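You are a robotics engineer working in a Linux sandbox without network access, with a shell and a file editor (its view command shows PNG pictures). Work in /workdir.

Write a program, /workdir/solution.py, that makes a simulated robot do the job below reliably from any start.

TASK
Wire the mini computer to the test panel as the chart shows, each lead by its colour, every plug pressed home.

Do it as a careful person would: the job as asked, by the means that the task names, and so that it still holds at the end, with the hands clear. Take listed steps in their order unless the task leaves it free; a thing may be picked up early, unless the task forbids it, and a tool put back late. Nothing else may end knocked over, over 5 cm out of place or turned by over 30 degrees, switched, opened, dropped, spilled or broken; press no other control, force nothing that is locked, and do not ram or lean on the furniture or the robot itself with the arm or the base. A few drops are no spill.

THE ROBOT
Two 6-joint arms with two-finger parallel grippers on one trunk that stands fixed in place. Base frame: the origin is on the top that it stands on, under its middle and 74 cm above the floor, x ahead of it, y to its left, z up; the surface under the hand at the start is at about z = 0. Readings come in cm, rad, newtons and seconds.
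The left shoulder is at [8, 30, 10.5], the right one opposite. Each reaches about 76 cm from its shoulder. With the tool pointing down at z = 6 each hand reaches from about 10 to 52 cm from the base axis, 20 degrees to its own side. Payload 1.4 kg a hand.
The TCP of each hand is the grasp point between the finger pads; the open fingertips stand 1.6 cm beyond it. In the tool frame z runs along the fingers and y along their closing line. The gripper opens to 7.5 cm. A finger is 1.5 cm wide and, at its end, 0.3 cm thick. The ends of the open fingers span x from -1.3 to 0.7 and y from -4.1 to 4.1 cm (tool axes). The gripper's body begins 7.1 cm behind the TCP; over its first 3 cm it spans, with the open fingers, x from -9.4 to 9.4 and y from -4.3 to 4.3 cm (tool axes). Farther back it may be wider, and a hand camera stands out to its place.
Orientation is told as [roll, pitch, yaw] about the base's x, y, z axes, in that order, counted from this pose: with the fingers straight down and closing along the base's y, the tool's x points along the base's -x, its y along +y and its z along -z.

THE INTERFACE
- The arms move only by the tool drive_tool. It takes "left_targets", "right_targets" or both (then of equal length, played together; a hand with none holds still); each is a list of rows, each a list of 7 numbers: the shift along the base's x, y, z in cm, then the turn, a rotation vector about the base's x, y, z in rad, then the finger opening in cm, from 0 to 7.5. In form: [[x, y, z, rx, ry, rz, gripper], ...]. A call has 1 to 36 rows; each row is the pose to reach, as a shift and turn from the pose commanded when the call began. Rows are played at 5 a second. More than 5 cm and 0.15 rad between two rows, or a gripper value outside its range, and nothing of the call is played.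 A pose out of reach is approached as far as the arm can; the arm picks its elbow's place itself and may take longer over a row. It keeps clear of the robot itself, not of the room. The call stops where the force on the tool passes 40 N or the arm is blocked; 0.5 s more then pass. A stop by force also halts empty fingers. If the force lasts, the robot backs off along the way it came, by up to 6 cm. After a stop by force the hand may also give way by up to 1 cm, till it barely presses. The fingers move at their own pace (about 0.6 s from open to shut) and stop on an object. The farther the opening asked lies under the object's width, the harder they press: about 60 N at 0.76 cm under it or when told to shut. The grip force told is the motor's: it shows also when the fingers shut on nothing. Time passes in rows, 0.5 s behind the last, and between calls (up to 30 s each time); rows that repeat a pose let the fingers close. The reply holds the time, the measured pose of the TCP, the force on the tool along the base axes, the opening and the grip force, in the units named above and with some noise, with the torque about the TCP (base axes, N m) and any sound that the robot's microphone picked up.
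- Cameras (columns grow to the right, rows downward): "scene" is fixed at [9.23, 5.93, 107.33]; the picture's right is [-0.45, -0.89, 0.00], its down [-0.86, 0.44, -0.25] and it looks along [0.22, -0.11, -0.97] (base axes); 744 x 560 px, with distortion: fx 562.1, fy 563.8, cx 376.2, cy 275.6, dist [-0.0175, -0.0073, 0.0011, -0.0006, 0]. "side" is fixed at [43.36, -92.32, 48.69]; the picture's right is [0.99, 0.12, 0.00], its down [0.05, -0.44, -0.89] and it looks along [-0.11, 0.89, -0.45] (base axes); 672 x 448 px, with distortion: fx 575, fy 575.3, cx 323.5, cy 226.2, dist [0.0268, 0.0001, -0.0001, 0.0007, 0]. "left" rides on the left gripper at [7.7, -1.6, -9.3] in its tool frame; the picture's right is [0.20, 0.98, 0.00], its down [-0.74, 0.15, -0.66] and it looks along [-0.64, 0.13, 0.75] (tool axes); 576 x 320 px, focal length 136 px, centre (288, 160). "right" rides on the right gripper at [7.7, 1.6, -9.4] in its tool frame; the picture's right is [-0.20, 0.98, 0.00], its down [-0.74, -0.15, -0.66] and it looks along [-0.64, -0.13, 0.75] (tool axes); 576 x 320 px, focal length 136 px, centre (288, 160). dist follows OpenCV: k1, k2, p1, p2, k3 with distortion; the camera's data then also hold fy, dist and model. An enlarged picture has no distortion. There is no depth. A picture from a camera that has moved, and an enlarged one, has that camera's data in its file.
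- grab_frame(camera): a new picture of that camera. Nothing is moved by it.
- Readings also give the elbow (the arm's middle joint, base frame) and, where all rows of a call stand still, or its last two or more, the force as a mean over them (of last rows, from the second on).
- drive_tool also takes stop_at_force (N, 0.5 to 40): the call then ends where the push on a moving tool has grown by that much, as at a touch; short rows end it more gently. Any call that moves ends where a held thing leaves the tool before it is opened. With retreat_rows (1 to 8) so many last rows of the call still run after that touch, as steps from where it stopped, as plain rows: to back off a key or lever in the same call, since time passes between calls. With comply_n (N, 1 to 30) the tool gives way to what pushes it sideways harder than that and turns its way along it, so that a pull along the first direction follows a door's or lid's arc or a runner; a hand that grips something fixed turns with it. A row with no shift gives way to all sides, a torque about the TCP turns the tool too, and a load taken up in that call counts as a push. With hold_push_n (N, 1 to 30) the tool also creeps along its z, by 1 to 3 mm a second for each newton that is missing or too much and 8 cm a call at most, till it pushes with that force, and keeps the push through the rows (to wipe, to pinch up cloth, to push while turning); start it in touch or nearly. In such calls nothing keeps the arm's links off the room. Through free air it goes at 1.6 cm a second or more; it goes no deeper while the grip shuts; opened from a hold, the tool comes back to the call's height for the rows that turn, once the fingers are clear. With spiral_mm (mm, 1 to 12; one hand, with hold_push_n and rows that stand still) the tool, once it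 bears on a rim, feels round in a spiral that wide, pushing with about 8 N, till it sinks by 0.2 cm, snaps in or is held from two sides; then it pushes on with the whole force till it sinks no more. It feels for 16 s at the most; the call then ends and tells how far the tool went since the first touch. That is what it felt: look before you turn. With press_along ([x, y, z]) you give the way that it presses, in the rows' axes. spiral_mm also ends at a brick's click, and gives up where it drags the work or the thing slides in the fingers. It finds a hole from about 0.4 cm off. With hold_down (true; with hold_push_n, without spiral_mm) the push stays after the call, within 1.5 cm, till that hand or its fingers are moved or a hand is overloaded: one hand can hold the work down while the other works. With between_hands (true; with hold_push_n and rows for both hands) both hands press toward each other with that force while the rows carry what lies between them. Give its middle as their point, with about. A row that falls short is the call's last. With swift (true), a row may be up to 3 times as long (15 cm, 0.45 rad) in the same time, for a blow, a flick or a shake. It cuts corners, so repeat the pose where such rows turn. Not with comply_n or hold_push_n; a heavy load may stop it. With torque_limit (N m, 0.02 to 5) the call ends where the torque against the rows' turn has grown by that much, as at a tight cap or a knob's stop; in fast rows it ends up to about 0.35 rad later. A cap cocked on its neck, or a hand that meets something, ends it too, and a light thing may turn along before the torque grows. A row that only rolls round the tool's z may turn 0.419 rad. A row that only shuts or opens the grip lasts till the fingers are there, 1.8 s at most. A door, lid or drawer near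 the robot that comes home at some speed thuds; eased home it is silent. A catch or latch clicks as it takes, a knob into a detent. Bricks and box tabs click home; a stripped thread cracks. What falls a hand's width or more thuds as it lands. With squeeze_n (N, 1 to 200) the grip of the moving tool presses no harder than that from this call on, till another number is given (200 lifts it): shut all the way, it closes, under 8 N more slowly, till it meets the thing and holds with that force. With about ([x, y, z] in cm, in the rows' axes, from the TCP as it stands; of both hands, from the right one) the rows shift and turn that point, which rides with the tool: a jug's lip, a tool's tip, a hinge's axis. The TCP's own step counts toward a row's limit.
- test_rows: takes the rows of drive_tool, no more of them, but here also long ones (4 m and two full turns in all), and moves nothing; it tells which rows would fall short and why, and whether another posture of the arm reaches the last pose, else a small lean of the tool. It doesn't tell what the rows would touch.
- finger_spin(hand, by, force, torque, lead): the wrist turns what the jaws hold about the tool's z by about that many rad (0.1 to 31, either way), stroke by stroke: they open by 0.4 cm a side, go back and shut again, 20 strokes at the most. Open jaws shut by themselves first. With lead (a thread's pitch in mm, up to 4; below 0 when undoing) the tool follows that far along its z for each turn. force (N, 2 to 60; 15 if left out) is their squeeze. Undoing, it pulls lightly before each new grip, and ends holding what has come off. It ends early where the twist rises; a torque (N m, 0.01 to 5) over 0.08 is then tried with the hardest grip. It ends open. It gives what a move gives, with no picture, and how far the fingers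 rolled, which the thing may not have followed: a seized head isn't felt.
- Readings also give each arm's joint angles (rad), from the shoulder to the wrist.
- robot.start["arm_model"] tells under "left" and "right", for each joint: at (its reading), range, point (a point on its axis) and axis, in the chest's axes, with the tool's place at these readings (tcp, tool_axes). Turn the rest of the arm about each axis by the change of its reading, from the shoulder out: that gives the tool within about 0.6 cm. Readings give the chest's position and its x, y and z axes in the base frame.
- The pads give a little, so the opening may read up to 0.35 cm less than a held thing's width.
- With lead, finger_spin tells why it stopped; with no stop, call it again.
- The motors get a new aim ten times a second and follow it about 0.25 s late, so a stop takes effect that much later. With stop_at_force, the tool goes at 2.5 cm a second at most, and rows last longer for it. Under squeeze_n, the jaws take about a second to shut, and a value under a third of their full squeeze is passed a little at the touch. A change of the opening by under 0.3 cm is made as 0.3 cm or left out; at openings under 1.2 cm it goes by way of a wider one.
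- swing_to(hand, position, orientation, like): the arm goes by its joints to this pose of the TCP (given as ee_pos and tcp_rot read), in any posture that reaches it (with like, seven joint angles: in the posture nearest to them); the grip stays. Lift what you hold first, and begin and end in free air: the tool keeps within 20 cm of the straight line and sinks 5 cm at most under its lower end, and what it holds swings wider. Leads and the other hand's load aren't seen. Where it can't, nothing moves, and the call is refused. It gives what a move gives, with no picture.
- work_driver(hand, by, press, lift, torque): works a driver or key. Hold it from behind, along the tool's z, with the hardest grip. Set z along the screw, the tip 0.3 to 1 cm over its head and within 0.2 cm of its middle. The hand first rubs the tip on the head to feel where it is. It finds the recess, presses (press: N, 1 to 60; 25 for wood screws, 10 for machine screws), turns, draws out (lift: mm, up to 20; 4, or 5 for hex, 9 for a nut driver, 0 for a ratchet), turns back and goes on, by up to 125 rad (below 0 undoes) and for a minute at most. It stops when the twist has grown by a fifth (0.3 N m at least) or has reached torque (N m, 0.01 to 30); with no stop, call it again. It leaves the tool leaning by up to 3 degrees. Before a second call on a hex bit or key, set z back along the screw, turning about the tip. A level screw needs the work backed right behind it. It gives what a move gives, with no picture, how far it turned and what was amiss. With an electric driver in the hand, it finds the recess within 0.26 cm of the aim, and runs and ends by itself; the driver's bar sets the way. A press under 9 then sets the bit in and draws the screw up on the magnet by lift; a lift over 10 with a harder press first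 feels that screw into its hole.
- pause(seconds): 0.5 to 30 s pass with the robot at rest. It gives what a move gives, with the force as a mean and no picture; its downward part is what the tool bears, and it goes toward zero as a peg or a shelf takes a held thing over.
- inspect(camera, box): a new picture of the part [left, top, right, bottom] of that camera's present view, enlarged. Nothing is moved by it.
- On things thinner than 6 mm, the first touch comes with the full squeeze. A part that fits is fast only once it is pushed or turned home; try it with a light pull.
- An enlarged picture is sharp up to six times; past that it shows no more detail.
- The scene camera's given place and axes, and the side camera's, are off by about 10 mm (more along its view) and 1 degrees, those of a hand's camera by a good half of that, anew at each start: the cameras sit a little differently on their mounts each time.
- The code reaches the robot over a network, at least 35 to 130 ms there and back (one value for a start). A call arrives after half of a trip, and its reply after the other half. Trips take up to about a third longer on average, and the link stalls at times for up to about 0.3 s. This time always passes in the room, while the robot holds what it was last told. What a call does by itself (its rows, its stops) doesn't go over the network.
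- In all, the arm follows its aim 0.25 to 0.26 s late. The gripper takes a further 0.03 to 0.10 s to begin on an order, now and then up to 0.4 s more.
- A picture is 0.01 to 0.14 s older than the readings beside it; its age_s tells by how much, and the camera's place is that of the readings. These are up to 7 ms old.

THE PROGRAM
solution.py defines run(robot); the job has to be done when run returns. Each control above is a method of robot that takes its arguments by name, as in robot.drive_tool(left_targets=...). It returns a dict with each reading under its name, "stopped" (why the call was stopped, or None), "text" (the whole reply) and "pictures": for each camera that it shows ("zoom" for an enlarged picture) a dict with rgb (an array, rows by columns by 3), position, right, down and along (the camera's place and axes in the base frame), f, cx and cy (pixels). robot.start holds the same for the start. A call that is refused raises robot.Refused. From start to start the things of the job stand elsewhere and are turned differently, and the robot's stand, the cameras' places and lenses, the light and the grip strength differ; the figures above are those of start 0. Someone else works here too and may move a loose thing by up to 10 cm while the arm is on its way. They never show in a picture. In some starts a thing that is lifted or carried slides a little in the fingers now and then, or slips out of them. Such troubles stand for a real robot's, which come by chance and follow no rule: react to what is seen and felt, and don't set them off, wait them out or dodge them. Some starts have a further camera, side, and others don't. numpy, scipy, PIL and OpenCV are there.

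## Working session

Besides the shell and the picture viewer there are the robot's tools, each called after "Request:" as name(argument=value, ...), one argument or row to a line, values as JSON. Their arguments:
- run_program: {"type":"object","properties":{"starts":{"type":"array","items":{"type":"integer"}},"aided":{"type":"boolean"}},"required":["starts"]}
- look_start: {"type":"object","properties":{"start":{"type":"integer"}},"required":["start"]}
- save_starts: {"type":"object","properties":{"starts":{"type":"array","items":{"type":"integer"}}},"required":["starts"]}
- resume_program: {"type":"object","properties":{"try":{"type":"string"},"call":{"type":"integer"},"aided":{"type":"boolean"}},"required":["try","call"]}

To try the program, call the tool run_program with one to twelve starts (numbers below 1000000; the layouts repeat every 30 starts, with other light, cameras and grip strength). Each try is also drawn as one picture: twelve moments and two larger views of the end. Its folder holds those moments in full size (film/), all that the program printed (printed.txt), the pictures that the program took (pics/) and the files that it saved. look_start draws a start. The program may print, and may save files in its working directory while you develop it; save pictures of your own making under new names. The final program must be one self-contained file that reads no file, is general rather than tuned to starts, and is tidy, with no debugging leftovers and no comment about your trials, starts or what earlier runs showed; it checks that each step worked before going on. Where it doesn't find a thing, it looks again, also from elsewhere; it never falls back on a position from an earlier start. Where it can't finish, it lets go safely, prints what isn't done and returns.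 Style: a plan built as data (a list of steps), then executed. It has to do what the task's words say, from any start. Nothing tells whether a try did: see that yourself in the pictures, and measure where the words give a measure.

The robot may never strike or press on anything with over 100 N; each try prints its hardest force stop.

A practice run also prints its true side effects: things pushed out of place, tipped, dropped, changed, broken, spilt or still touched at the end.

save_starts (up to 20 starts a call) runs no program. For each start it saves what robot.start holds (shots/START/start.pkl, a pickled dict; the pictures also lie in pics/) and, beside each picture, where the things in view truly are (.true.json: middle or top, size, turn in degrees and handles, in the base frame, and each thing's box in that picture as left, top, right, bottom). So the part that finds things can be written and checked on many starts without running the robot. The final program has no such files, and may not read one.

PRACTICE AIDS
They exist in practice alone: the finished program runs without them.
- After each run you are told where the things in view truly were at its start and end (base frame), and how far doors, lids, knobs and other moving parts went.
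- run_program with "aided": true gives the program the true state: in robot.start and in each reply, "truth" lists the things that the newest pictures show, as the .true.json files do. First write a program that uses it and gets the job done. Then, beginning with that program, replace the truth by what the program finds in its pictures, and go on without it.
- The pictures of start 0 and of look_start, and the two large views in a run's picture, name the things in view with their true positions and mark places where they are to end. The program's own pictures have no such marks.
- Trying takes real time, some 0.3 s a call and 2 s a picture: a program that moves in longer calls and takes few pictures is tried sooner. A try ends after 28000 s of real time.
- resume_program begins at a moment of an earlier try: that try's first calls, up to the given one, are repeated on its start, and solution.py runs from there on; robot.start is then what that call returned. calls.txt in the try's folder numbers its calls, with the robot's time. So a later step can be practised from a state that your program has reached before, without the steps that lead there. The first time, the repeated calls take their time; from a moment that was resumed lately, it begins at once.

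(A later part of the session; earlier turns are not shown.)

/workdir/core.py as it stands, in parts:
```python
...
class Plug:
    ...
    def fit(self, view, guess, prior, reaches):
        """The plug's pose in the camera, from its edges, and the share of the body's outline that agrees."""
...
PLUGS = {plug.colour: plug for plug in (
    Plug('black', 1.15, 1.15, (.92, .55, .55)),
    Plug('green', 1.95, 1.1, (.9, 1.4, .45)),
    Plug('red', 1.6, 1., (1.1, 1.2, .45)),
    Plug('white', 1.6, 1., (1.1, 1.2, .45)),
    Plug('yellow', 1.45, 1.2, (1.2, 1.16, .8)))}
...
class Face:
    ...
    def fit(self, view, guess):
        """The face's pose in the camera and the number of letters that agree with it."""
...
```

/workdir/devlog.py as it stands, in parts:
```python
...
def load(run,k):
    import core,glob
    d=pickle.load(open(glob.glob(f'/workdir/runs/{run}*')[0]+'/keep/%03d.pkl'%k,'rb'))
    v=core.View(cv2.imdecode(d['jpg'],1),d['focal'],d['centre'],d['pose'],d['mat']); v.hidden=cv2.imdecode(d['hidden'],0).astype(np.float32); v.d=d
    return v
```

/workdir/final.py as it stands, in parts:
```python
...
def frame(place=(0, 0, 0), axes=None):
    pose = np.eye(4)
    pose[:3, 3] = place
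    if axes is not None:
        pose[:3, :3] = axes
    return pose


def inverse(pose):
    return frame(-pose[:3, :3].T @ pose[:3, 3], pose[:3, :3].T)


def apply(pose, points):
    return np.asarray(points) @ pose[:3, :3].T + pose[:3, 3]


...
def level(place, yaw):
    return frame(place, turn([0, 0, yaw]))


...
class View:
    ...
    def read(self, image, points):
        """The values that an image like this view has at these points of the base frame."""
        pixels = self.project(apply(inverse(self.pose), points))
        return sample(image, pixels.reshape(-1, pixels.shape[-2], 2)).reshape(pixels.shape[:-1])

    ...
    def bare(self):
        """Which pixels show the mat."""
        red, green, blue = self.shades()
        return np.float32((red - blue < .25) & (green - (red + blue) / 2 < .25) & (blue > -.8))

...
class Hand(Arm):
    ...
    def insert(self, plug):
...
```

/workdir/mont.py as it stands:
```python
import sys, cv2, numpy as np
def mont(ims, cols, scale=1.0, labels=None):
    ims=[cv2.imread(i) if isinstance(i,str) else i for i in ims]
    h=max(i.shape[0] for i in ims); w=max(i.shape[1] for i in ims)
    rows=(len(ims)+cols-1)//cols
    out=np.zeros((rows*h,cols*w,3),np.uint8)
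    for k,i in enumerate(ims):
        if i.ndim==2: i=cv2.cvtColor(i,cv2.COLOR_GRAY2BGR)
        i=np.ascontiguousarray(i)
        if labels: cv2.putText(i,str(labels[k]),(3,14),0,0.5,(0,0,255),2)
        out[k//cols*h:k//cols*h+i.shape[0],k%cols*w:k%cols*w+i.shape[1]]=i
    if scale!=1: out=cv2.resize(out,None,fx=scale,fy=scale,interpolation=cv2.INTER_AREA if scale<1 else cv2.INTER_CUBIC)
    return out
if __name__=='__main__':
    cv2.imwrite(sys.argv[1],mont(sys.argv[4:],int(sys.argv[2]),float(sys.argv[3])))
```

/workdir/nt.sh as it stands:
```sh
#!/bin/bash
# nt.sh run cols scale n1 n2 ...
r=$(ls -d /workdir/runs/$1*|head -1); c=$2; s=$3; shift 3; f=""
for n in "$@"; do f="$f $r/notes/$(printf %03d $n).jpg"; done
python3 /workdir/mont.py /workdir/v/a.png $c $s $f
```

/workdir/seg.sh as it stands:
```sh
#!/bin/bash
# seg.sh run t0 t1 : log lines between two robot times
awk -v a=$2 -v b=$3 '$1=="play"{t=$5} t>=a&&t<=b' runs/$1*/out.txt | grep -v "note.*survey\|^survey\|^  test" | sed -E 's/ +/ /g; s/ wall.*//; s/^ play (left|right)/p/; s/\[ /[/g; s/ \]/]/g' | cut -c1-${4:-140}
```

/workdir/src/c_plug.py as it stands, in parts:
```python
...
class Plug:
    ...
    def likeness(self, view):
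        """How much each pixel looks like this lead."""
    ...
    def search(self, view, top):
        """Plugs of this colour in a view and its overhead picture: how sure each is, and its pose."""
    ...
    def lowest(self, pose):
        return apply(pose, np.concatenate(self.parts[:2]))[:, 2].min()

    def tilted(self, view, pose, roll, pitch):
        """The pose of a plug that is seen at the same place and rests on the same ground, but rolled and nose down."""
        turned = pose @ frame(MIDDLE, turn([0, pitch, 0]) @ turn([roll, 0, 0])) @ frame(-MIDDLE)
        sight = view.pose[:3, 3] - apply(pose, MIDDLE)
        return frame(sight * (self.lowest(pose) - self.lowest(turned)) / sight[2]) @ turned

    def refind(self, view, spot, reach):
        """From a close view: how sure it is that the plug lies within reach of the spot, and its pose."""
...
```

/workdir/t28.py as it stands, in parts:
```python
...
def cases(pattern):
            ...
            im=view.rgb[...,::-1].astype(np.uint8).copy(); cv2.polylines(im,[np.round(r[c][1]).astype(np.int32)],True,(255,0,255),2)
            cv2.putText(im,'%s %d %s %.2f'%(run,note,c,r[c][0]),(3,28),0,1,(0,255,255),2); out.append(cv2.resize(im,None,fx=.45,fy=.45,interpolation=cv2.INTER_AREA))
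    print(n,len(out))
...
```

View /workdir/v/b.png

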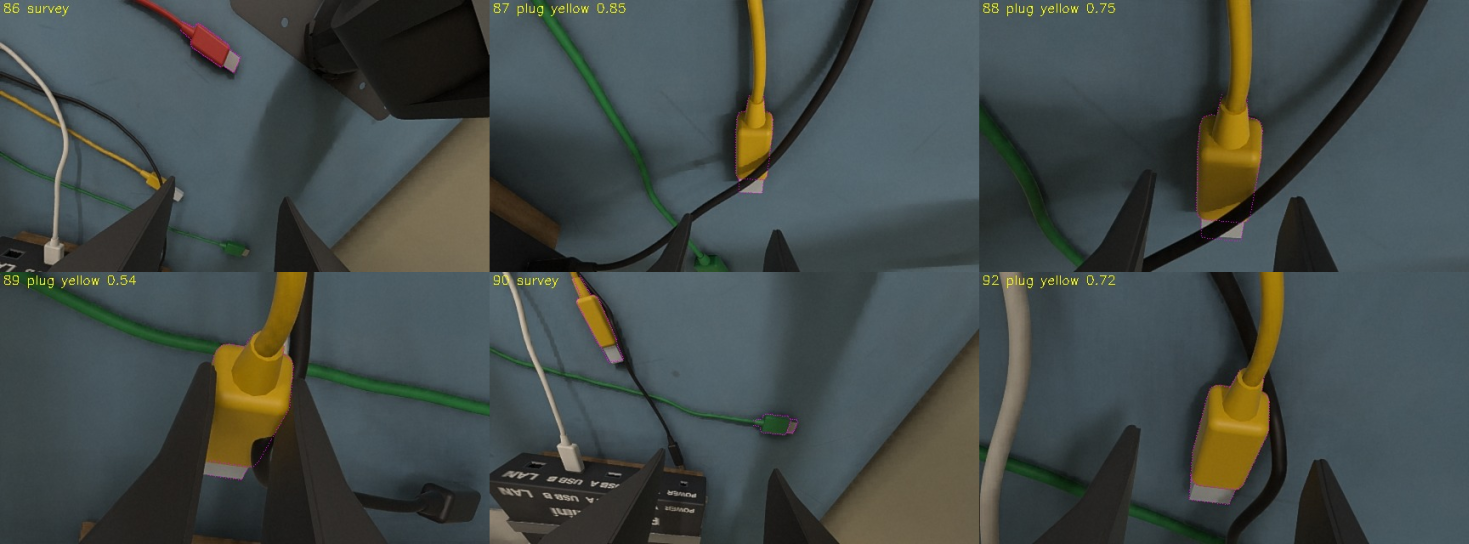

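View /workdir/v/a.png

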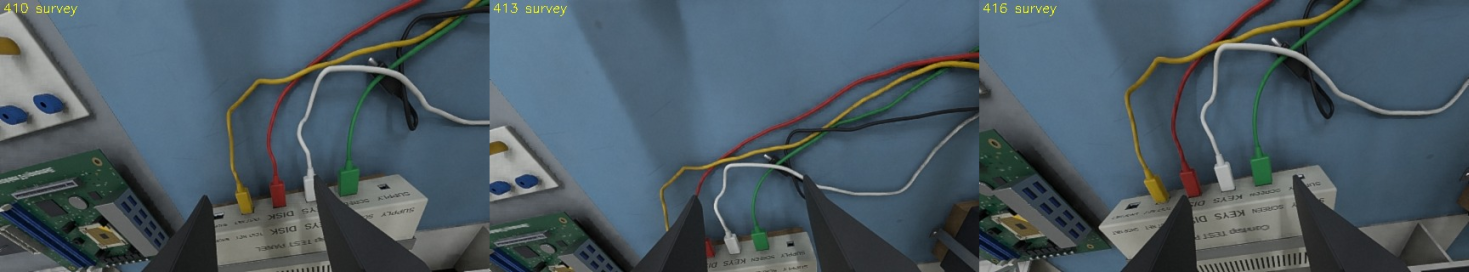

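```bash
cd /workdir; grep -l " pop" runs/*/out.txt | tr '\n' ' '; echo; grep -h " pop" runs/0[2-4]*/out.txt | sed -E 's/ +/ /g' | cut -c1-130 | head -20; cat > /tmp/t.py <<'E'
import sys; sys.path.insert(0,'/workdir')
from t28 import *
import collections
def score(self, view, spot):
    foreign = np.where(view.hidden < .5, (1 - view.bare()) * (self.likeness(view) < .4), np.float32(.5))
    strip = np.array([[x, y, 0] for y in (0, -.6, .6) for x in np.linspace(-2.5, 2.5, 11)])
    options = [spot @ level([0, 0, z], yaw) @ frame([0, y, 0])
               for z in (1.5, 2.2, 2.9) for yaw in np.arange(-7, 8) * .15 for y in np.arange(-.8, .9, .2)]
    values = view.read(foreign, np.array([apply(option, strip) for option in options]))
    return (values[:, :11].mean(1) - values[:, 11:].mean(1)).max()
out=[];n=0;cnt=collections.Counter()
for run,keep,note,col,by_cord,spot,seated in cases(['046*']):
    cnt[run,col]+=1
    if cnt[run,col]>24 or by_cord: continue
    view=devlog.load(run,keep)
    if view.focal<600: continue
    n+=1
    r=score(PLUGS[col],view,spot)
    if r>.6:
        im=view.rgb[...,::-1].astype(np.uint8).copy(); im=cv2.resize(im,(576,320))
        cv2.putText(im,'%s %d %s %.2f'%(run,note,col,r),(3,28),0,1,(0,255,255),2); out.append((r,cv2.resize(im,None,fx=.45,fy=.45,interpolation=cv2.INTER_AREA)))
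print(n,len(out))
out=[o[1] for o in sorted(out,key=lambda o:-o[0])][:18]; out+=[0*out[0]]*(-len(out)%6)
cv2.imwrite('v/a.png',np.vstack([np.hstack(out[i:i+6]) for i in range(0,len(out),6)]))
E
python3 /tmp/t.py
```

```text
runs/024_start44/out.txt runs/030_start54/out.txt runs/030_start56/out.txt runs/037_start42/out.txt runs/046_start102/out.txt runs/046_start92/out.txt 
 play right 7 t 780.1 at [ 26.82 -31.12 7.34] err [ 0.2 0.33 -0.39 0.35 -0.15 -1.16] F [0.3, 2.2, -1.5] gap 1.49 pop wall 1783/80
 play right 3 t 894.0 at [ 30.74 -34.57 10.45] err [ 0.45 0.56 -0.4 0.18 -0.31 0.88] F [0.3, 1.4, -1.9] gap 0.18 pop wall 2127/93
 play right 7 t 652.3 at [ 21.37 -21.98 12.08] err [-0.08 -0.25 -0.47 0.47 0.3 -1.02] F [0.3, 0.1, -0.7] gap 0.28 pop wall 1327/52
 play left 17 t 413.0 at [29.73 22.26 3.58] err [-0.4 0.71 -0.02 1.58 1.27 0.21] F [-1.6, 0.5, -0.7] gap 2.86 pop wall 758/48
 play left 13 t 445.4 at [30.02 18.81 2.65] err [-0.19 0.19 1.38 -0.18 -0.33 0.11] F [-6.6, 1.2, 9.9] gap 1.79 pop wall 817/59
 play left 12 t 586.0 at [30.73 14.3 4.6 ] err [ 1.33 0.44 2.35 0.94 -4.14 0.72] F [-1.0, 0.8, 5.0] gap 1.78 pop wall 1072/87
 play left 11 t 715.7 at [29.6 6.36 3.57] err [-0.23 -3.02 0.74 -7.01 -0.46 -1.27] F [-5.3, -7.1, 9.0] gap 2.11 pop wall 1321/115
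 play left 13 t 766.9 at [20.65 11.7 2.83] err [ 0.05 0.08 0.44 0.04 -0.16 -0.38] F [0.3, 0.8, 1.2] gap 0.21 pop wall 1398/122
 play right 16 t 2008.6 at [20.15 -6.5 3.58] err [ 0.54 -0.32 0.66 -0.26 -1.87 1.07] F [0.4, 0.0, 1.7] gap 0.27 pop wall 3225/204
 play left 6 t 3043.5 at [28.98 21.32 8.4 ] err [ 3.42 -1.73 -1.25 -2.78 -4.9 0.07] F [7.3, -3.5, -13.0] gap 0.2 pop wall 4809/293
 play left 9 t 3228.8 at [16.15 6.82 2.89] err [ 0.33 0.08 0.21 0.46 -1.03 0.7 ] F [0.2, 0.8, 1.3] gap 0.34 pop wall 5536/363
 play left 12 t 532.2 at [26.83 7.44 8.61] err [ 0.65 1.17 -0.06 3.14 -2.21 1.21] F [-1.4, 2.2, -1.2] gap 1.35 pop wall 1111/68
 play left 12 t 529.4 at [26.55 7.27 8.74] err [ 0.03 0.98 -0.14 2.71 -1.17 1.03] F [-4.1, 4.6, -3.2] gap 1.33 pop wall 1083/54
 play left 5 t 1101.8 at [34.28 22.87 6.26] err [ 1.38 0.04 0.46 -0.07 -2.63 0.16] F [1.5, 0.5, 0.4] gap 1.1 pop wall 2353/98
 play right 10 t 269.7 at [ 28.76 -33.69 9.07] err [ 2.21 1.96 0.33 4.88 -4. 2.02] F [4.5, 0.9, 1.2] gap 1.43 pop wall 596/32
 play right 7 t 496.9 at [ 27.32 -35.71 8.5 ] err [ 0.42 0.42 0.03 0.79 -1.6 1.36] F [1.5, -2.1, 4.6] gap 1.32 pop wall 1201/49
 play right 33 t 716.2 at [ 21.92 -20.36 3.51] err [ 0.47 0.19 0.76 -0.56 -0.92 0.16] F [-0.1, -0.2, 0.9] gap 0.2 pop wall 1861/74
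101 13
```

View /workdir/v/a.png

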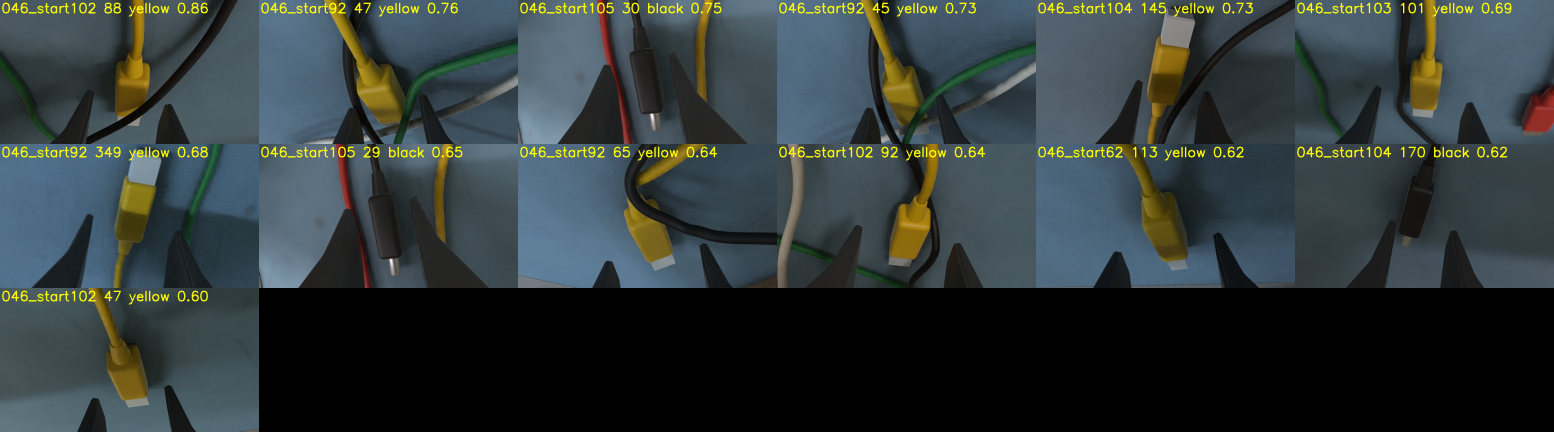

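```bash
cd /workdir; ./seg.sh 046_start102 1085 1103 170 | tail -14; python3 sm.py 046_start104 330 | cut -c1-400;  python3 sm.py 046_start103 | cut -c1-300 | head -4
```

```text
p 12 t 1090.3 at [36.56 22.68 5.67] err [0.35 0.17 0.01 0.25 -0.88 0.25] F [0.0, -0.3, -1.5] gap 1.1
 note 207 face 6/6 keep 173
sight 6
tip [-0.78 -0.05 -0.08 0.01 -0.16 0.09]
p 12 t 1093.6 at [37.28 22.75 5.8] err [-0.14 0.24 0.03 0.38 0.06 0.1] F [-0.9, 0.3, -0.1] gap 1.1
tip [-0.06 0.01 -0.04 0.14 0.94 -0.1]
p 11 t 1096.5 at [37.29 22.65 5.8] err [0.37 0.14 0.04 0.26 -0.88 0.22] F [-0.3, -0.9, -1.2] gap 1.1
p 1 t 1097.3 at [37.27 22.63 5.8] err [0.34 0.22 0.04 0.25 -0.88 0.22] F [-1.5, -0.6, -0.5] gap 1.1
tip [-0.07 -0.11 -0.04 0.14 0.94 -0.1]
p 19 t 1100.2 at [38.07 22.83 5.8] err [1.16 0.44 0.04 0.46 -2.47 0.57] F [-0.1, -0.5, -3.1] gap 1.1 snap
STOP stopped in row 12 (left hand): the arm was blocked (hand on something outside); the commanded pose is now the measured one
SETBACK stopped in row 12 (left hand): the arm was blocked (hand on something outside); the commanded pose is now the measured one
p 5 t 1101.8 at [34.28 22.87 6.26] err [1.38 0.04 0.46 -0.07 -2.63 0.16] F [1.5, 0.5, 0.4] gap 1.1 pop
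bed [30.56 24.49 0.57] 77.349 -2.361
grip -0.11 n52 | DONE | S3 0.79(21.6 19.9)83 
371 L green(room): 0.82(35.0 25.7)89 | SHIFT i0 r2.2 n65 | grip -0.02 n67 | STOP row 6 (left hand): the held thing left the tool; the comman | !! stopped in row 6 (left hand): the held thing left th n67 | S3 0.84(34.9 27.1)83 
402 L green(room): 0.84(34.9 27.1)83 | SHIFT i0 r2.4 n71 | grip -0.03 n73 | bed(30 30)92 c-3.0 | S3 0.78(29.6 31.5)83 
436 L white: 0.81(37.1 23.9)53 | SHIFT i0 r4.2 n77 | grip -0.07 n80 | bed(34 24)77 c-3.3 | S1 0.85(33.2 24.3)59 | HIGH 0.324 | grip -0.1 n84 | DONE | S3 
568 L green: 0.84(29.5 31.1)83 | grip -0.07 n99 | DONE | S3 
613 L black: 0.76(25.0 24.2)83 | grip -0.06 n107 | !! the plug sits askew in the fingers n108 | bed(29 26)77 c-2.7 
645 L black: 0.76(25.0 24.2)83 | S1 0.71(29.7 25.9)45 | !! the lead is not where it was n111 | S3 0.59(29.7 26.0)45 
664 L red: 0.86(11.0 20.0)81 | SHIFT i1 r7.0 n115 | HIGH 0.455 | grip -0.39 n117 | bed(32 25)49 c2.0 | S1 0.80(29.5 21.4)59 | grip -0.1 n120 | DONE | S2 
742 L black: 0.59(29.9 26.7)45 | SHIFT i6 r1.4 n126 | grip -0.27 n128 | bed(29 37)49 c-2.5 | S1 0.79(28.3 36.0)59 | !! the lead is not where it was n131 
774 L black: 0.79(28.3 36.0)59 | S2 0.66(28.2 35.8)59 | SHIFT i1 r4.1 n135 | grip -0.39 n137 | bed(33 31)20 c-2.1 | S1 0.70(32.0 31.5)29 | !! the lead is not where it was n140 | S2 0.60(32.0 31.4)29 
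821 L yellow: 0.82(20.1 20.1)89 | SHIFT i0 r1.2 n143 | HIGH 0.418 | grip -0.11 n145 | bed(25 21)63 c-0.0 | S2 0.78(23.7 19.4)68 | grip -0.11 n149 | felt -0.257 | DONE | S2 
901 L black: 0.65(31.5 33.2)53 | SHIFT i12 r2.3 n156 | grip -0.36 n158 | bed(33 27)49 c-1.1 | S1 0.64(31.0 23.3)23 | !! the lead is not where it was n161 
932 L black: 0.64(31.0 23.3)23 | S2 0.55(31.1 23.3)23 | SHIFT i0 r2.6 n165 | grip -0.04 n167 | bed(24 34)92 c-1.7 | S1 0.86(24.7 35.7)81 | HIGH 0.598 | grip -0.06 n171 | felt -0.3 | DONE 
1100 L black(reseat): 0.86(24.7 35.7)81 | RESEAT black True 
1129 L green(reseat): | RESEAT green True
S2 
33 R green(room): 0.61(36.0 -30.7)-90 | SHIFT i9 r1.7 n4 | HIGH 0.47 | grip -0.54 n6 | !! the fingers did not close on the lead alone n6 | S2 0.71(36.2 -30.2)-96 
65 R green(room): 0.71(36.2 -30.2)-96 | SHIFT i11 r1.8 n9 | HIGH 0.51 | grip -0.54 n11 | !! the fingers did not close on the lead alone n11 | S4 0.83(36.1 -30.6)-96 
104 R green(room): 0.83(36.1 -30.6)-96 | SHIFT i1 r1.4 n16 | grip -0.27 n18 | bed(34 -22)-77 c-2.5 | S2 0.71(32.0 -23.3)-105 
```

```bash
cd /workdir; ./nt.sh 046_start104 3 0.85 108 110 111 130 131 140; cp v/a.png v/b.png; grep -A2 "note \(110\|111\|130\|131\|139\|140\|160\|161\) " runs/046_start104/out.txt | grep "note\|lying" | cut -c1-100;  ./nt.sh 046_start103 3 0.85 4 6 11
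```

```text
  note 110 plug black 0.51 keep 101
lying 0.547 [29.16 25.12 -0.  ] [-0.   0.1 49. ]
  note 111 plug black 0.28 keep 102
lying 0.282 [29.12 24.9  -0.  ] [-0.    0.1  52.04]
  note 130 plug black 0.44 keep 119
lying 0.477 [27.8  33.95 -0.  ] [-0.   -0.03 63.93]
  note 131 plug black 0.30 keep 120
lying 0.312 [27.74 33.41 -0.  ] [-0.    0.02 67.24]
  note 139 plug black 0.56 keep 127
lying 0.556 [30.91 30.27  0.25] [-0.    8.56 33.71]
  note 140 plug black 0.30 keep 128
lying 0.313 [31.12 30.22 -0.01] [-0.    0.1  35.65]
  note 160 plug black 0.61 keep 146
lying 0.614 [30.03 22.74  0.33] [-0.    7.88 25.05]
  note 161 plug black 0.25 keep 147
lying 0.255 [30.05 22.75  0.09] [-0.    0.13 27.08]
```

View /workdir/v/b.png

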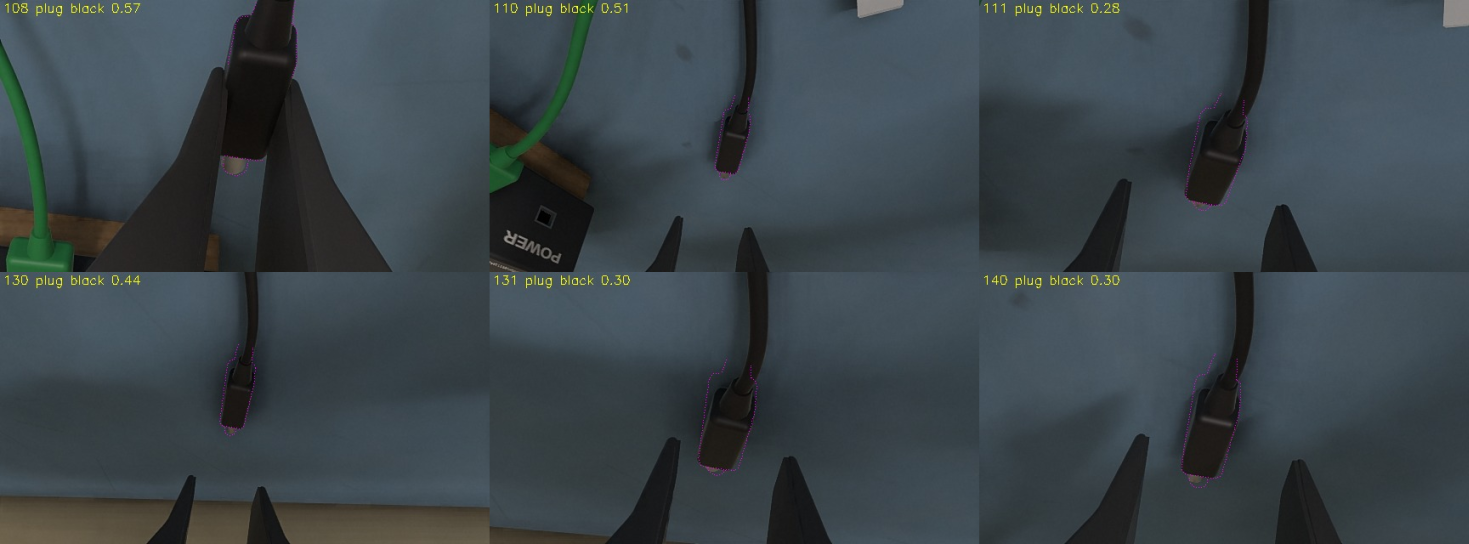

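View /workdir/v/a.png

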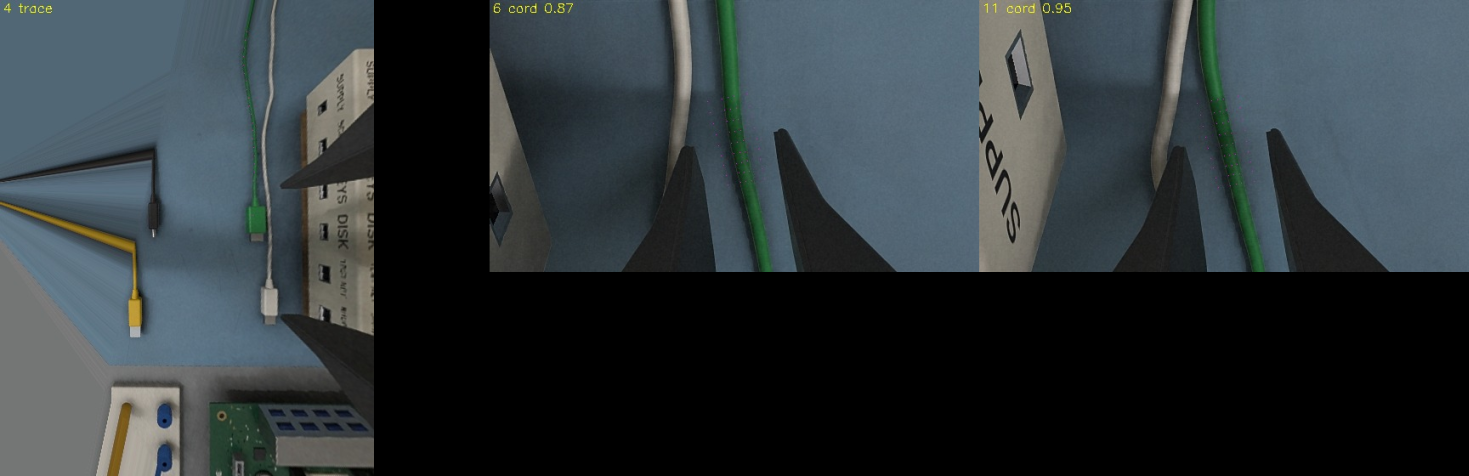

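```bash
cd /workdir; cat > t30.py <<'E'
import sys; sys.path.insert(0,'/workdir')
from t28 import *
P=PLUGS['black']
def spots(run,notes):
    L=open(glob.glob('runs/'+run+'*')[0]+'/out.txt').read().split('\n'); prev=None
    for i,l in enumerate(L):
        m=re.search(r'note (\d+) plug .*keep (\d+)',l)
        if m: note=m
        if l.startswith('lying'):
            v=[float(x) for x in re.findall(r'-?\d+\.?\d*',l)]
            if int(note[1]) in notes: yield int(note[2]),prev
            prev=frame(v[1:4],Rotation.from_euler('xyz',v[4:7],True).as_matrix())
ims=[]
for keep,spot in spots('046_start104',(111,131,140,161)):
    view=devlog.load('046_start104',keep)
    sure,pose=P.refind(view,spot,1.4)
    print(keep,round(sure,2),P.raw[1:])
    res=[]
    for roll in (0,.4,-.4,.75):
        for pitch in (0,.15,.3,.45,.6):
            for prior in ([.005,.003,.003],[.005,.1,.05],[.4,.1,.05]):
                g=P.tilted(view,pose,roll,pitch)
                p,s=P.fit(view,inverse(view.pose)@g,[1,1,*prior,.1],(8,6,4,3,2,2))
                res.append((round(s,2),roll,pitch,prior[0],prior[1],view.pose@p))
    res.sort(key=lambda r:-r[0])
    for r in res[:3]: print('  ',r[:5],round(P.lowest(r[5]),2),Rotation.from_matrix(r[5][:3,:3]).as_euler('xyz',True))
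    print('   firm',[r[:3] for r in res if r[4]==.003][:2])
    P.note(view,inverse(view.pose)@res[0][5],res[0][0]); ims.append(cv2.resize(devlog.S['notes'][-1][60:300,170:410],None,fx=1.5,fy=1.5))
cv2.imwrite('v/a.png',np.hstack(ims))
E
python3 t30.py
```

```text
102 0.29 (np.float64(0.2857142857142857), 0.7145584225654602)
   (np.float64(0.71), 0.4, 0, 0.4, 0.1) -0.69 [ 4.79  3.81 48.74]
   (np.float64(0.71), -0.4, 0, 0.4, 0.1) -0.7 [ 4.25  3.69 48.72]
   (np.float64(0.71), -0.4, 0.15, 0.4, 0.1) -0.7 [ 4.24  3.73 48.7 ]
   firm [(np.float64(0.4), 0.4, 0.45), (np.float64(0.32), 0.4, 0.3)]
120 0.31 (np.float64(0.2980769230769231), 0.7333787083625793)
   (np.float64(0.76), 0, 0, 0.4, 0.1) -0.89 [ 4.49  3.12 63.44]
   (np.float64(0.76), -0.4, 0, 0.4, 0.1) -0.9 [ 4.15  2.98 63.39]
   (np.float64(0.75), 0, 0.15, 0.4, 0.1) -0.87 [ 4.49  3.47 63.48]
   firm [(np.float64(0.31), 0, 0), (np.float64(0.26), -0.4, 0.15)]
128 0.31 (np.float64(0.2982456140350877), 0.7357019782066345)
   (np.float64(0.82), -0.4, 0.15, 0.4, 0.1) -1.01 [ 6.08  5.05 33.06]
   (np.float64(0.8), 0, 0, 0.4, 0.1) -1.0 [ 6.35  5.07 33.09]
   (np.float64(0.8), 0, 0.15, 0.4, 0.1) -1.0 [ 6.64  5.22 33.14]
   firm [(np.float64(0.34), 0, 0.15), (np.float64(0.31), 0, 0)]
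147 0.25 (np.float64(0.24561403508771928), 0.726714015007019)
   (np.float64(0.92), 0.4, 0.3, 0.4, 0.1) -0.89 [ 4.4   5.48 23.86]
   (np.float64(0.85), 0, 0, 0.4, 0.1) -0.97 [ 6.76  4.89 24.05]
   (np.float64(0.85), 0, 0.15, 0.4, 0.1) -0.95 [ 6.99  5.14 24.12]
   firm [(np.float64(0.48), 0, 0.15), (np.float64(0.37), 0.4, 0.15)]
```

View /workdir/v/a.png

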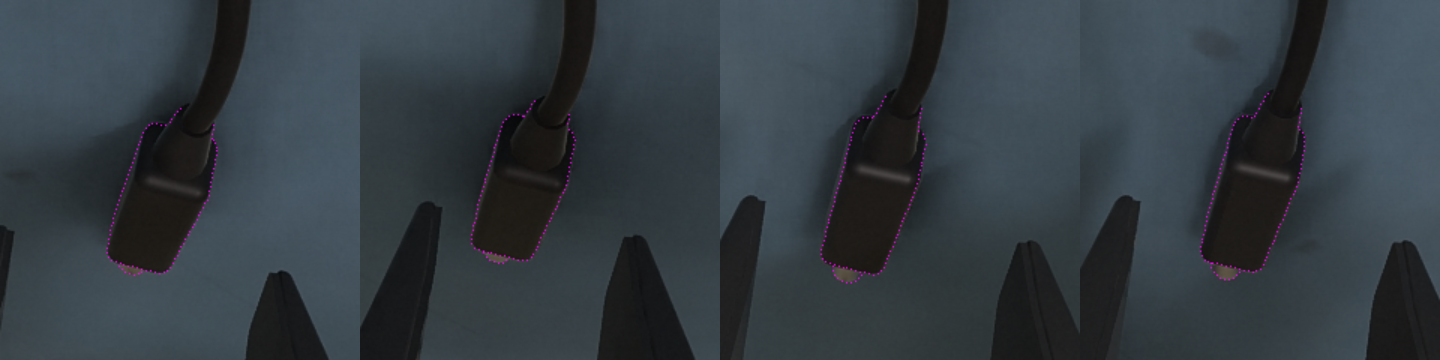

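```bash
cd /workdir; python3 - <<'E'
import glob,re,collections,numpy as np
for run in sorted(glob.glob('/workdir/runs/037*')+glob.glob('/workdir/runs/046*')+glob.glob('/workdir/runs/029*')):
    L=open(run+'/out.txt').read().split('\n'); col=None; d=collections.defaultdict(list); z=None
    for i,l in enumerate(L):
        if l.startswith('STEP'): m=re.search(r'(black|green|red|white|yellow)',l); col=m and m[1]; name=l.split()[1]
        if l.startswith('lying'): v=[float(x) for x in re.findall(r'-?\d+\.?\d*',l)]; z=v[3]; s=v[0]
        if l.startswith('cord'): z=None
        if l.startswith('grip') and z is not None and len(d[name])<6: d[name].append('%s%.1f'%(col[0],z) + ('(%.2f)'%s if col=='black' else ''))
    print(run[-12:],' '.join(d['right']),' | ',' '.join(d['left']))
E
```

```text
/029_start15 g-0.1 w-0.1 b0.0(0.41) r0.2 r-0.2 y-0.1  |  w0.1 w0.0 g0.1 b-0.0(0.62) y0.1 r-0.0
/029_start17 b-0.0(0.79) w0.3 g0.1 r0.1 y0.3  |  w0.7 w0.5 g0.5 b0.4(0.64) y0.3 y0.6
/029_start19 b-0.0(0.78) w-0.1 w0.1 g-0.3 g0.1 r0.1  |  w0.0 b0.4(0.58) g1.4 g0.4 y0.3 r0.3
/029_start22 b0.0(0.61) g0.2 w0.3 r0.5 r0.4 y0.5  |  w0.1 b0.0(0.57) g0.1 y0.1 r0.2 r-0.0
/029_start70 w0.7 w0.3 g0.2 b-0.0(0.39) b0.3(0.46) r0.2  |  w-0.0 g0.2 b0.0(0.49) y0.1 r0.1
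/029_start72 b-0.0(0.37) w0.0 b-0.0(0.77) b0.0(0.68) g0.1 r0.0  |  b0.3(0.70) w0.1 g0.2 y0.1 r-0.2 r-0.1
/029_start74 g0.3 g-0.1 w-0.0 b0.0(0.68) b0.0(0.47) r-0.1  |  w-1.0 w-0.3 r-0.4 b-0.0(0.42) g-0.4 y-0.1
/029_start76 g-0.3 w-0.2 b0.6(0.78) b-0.0(0.59) r-0.1 y-0.3  |  w0.0 w0.1 g0.1 b0.0(0.40) y0.1 r-0.0
/037_start19 b-0.0(0.69) g0.1 w-0.1 r0.4 r0.3 y-0.1  |  g0.3 w0.3 g0.5 y0.3 b0.4(0.60) r0.2
/037_start40 w0.6 w0.3 b-0.0(0.56) b0.4(0.66) g0.3 r-0.0  |  w0.4 w0.0 b0.0(0.59) y0.1 r0.3 g0.3
/037_start42 b0.0(0.83) w0.1 g0.0 r-0.1 r-0.0 y0.1  |  b0.0(0.53) w0.0 y-0.1 r-0.1 r-0.1 g0.1
/037_start56 b-0.0(0.61) b0.0(0.76) g-0.1 w-0.2 y0.5 y-0.4  |  w-0.1 b0.0(0.66) y-0.0 y0.5 r-0.3 r0.1
/037_start62 w0.6 b0.0(0.40) g0.4 y0.9 r0.0 r0.5  |  w-0.1 w-0.2 b0.0(0.43) b-0.0(0.57) y-0.1 y-0.1
/037_start71 w0.1 w0.3 b-0.0(0.76) b0.0(0.61) y0.3 g0.3  |  w-0.5 w-0.2 y0.0 g-0.0 b-0.0(0.45) r-0.1
046_start102 b0.0(0.83) w0.1 g0.0 r-0.0 r-0.0 y0.0  |  b-0.0(0.52) b-0.0(0.59) w-0.1 y-0.1 y0.6 y0.0
046_start103 w0.2 w0.1 g0.1 b0.0(0.66) r-0.1 r0.1  |  w-0.0 y0.1 b-0.0(0.63) r-0.0 g0.1
046_start104 g0.0 w0.1 b-0.0(0.69) b0.0(0.61) r0.3 r0.1  |  g-0.2 g-0.1 w-0.5 w-0.7 g-0.4 b0.1(0.71)
046_start105 g-0.1 w-0.1 b0.4(0.75) b-0.0(0.80) r-0.1 r-0.2  |  w0.0 w0.1 b-0.0(0.67) y0.2 g0.1 r0.1
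046_start106 g-0.3 g-0.1 b0.0(0.77) b-0.0(0.61) w-0.2 r0.7  |  w0.0 w0.4 b-0.0(0.42) y0.1 r0.0 g0.1
/046_start42 b0.0(0.83) w0.1 b-0.0(0.56) b0.5(0.46) b0.2(0.69) g-0.0  |  b0.0(0.57) w-0.0 y-0.0 b-0.3(0.58) r-0.1 r-0.1
/046_start62 w0.5 b0.0(0.35) g0.3 r0.1 r0.5 y1.1  |  w-0.1 y-0.1 g-0.3 b-0.0(0.79) b-0.0(0.44) r0.5
/046_start92 w0.5 b0.0(0.35) g0.3 y0.1 y0.9 y1.9  |  g0.1 g0.0 w-0.1 y-0.0 y-0.1 g-0.4
```

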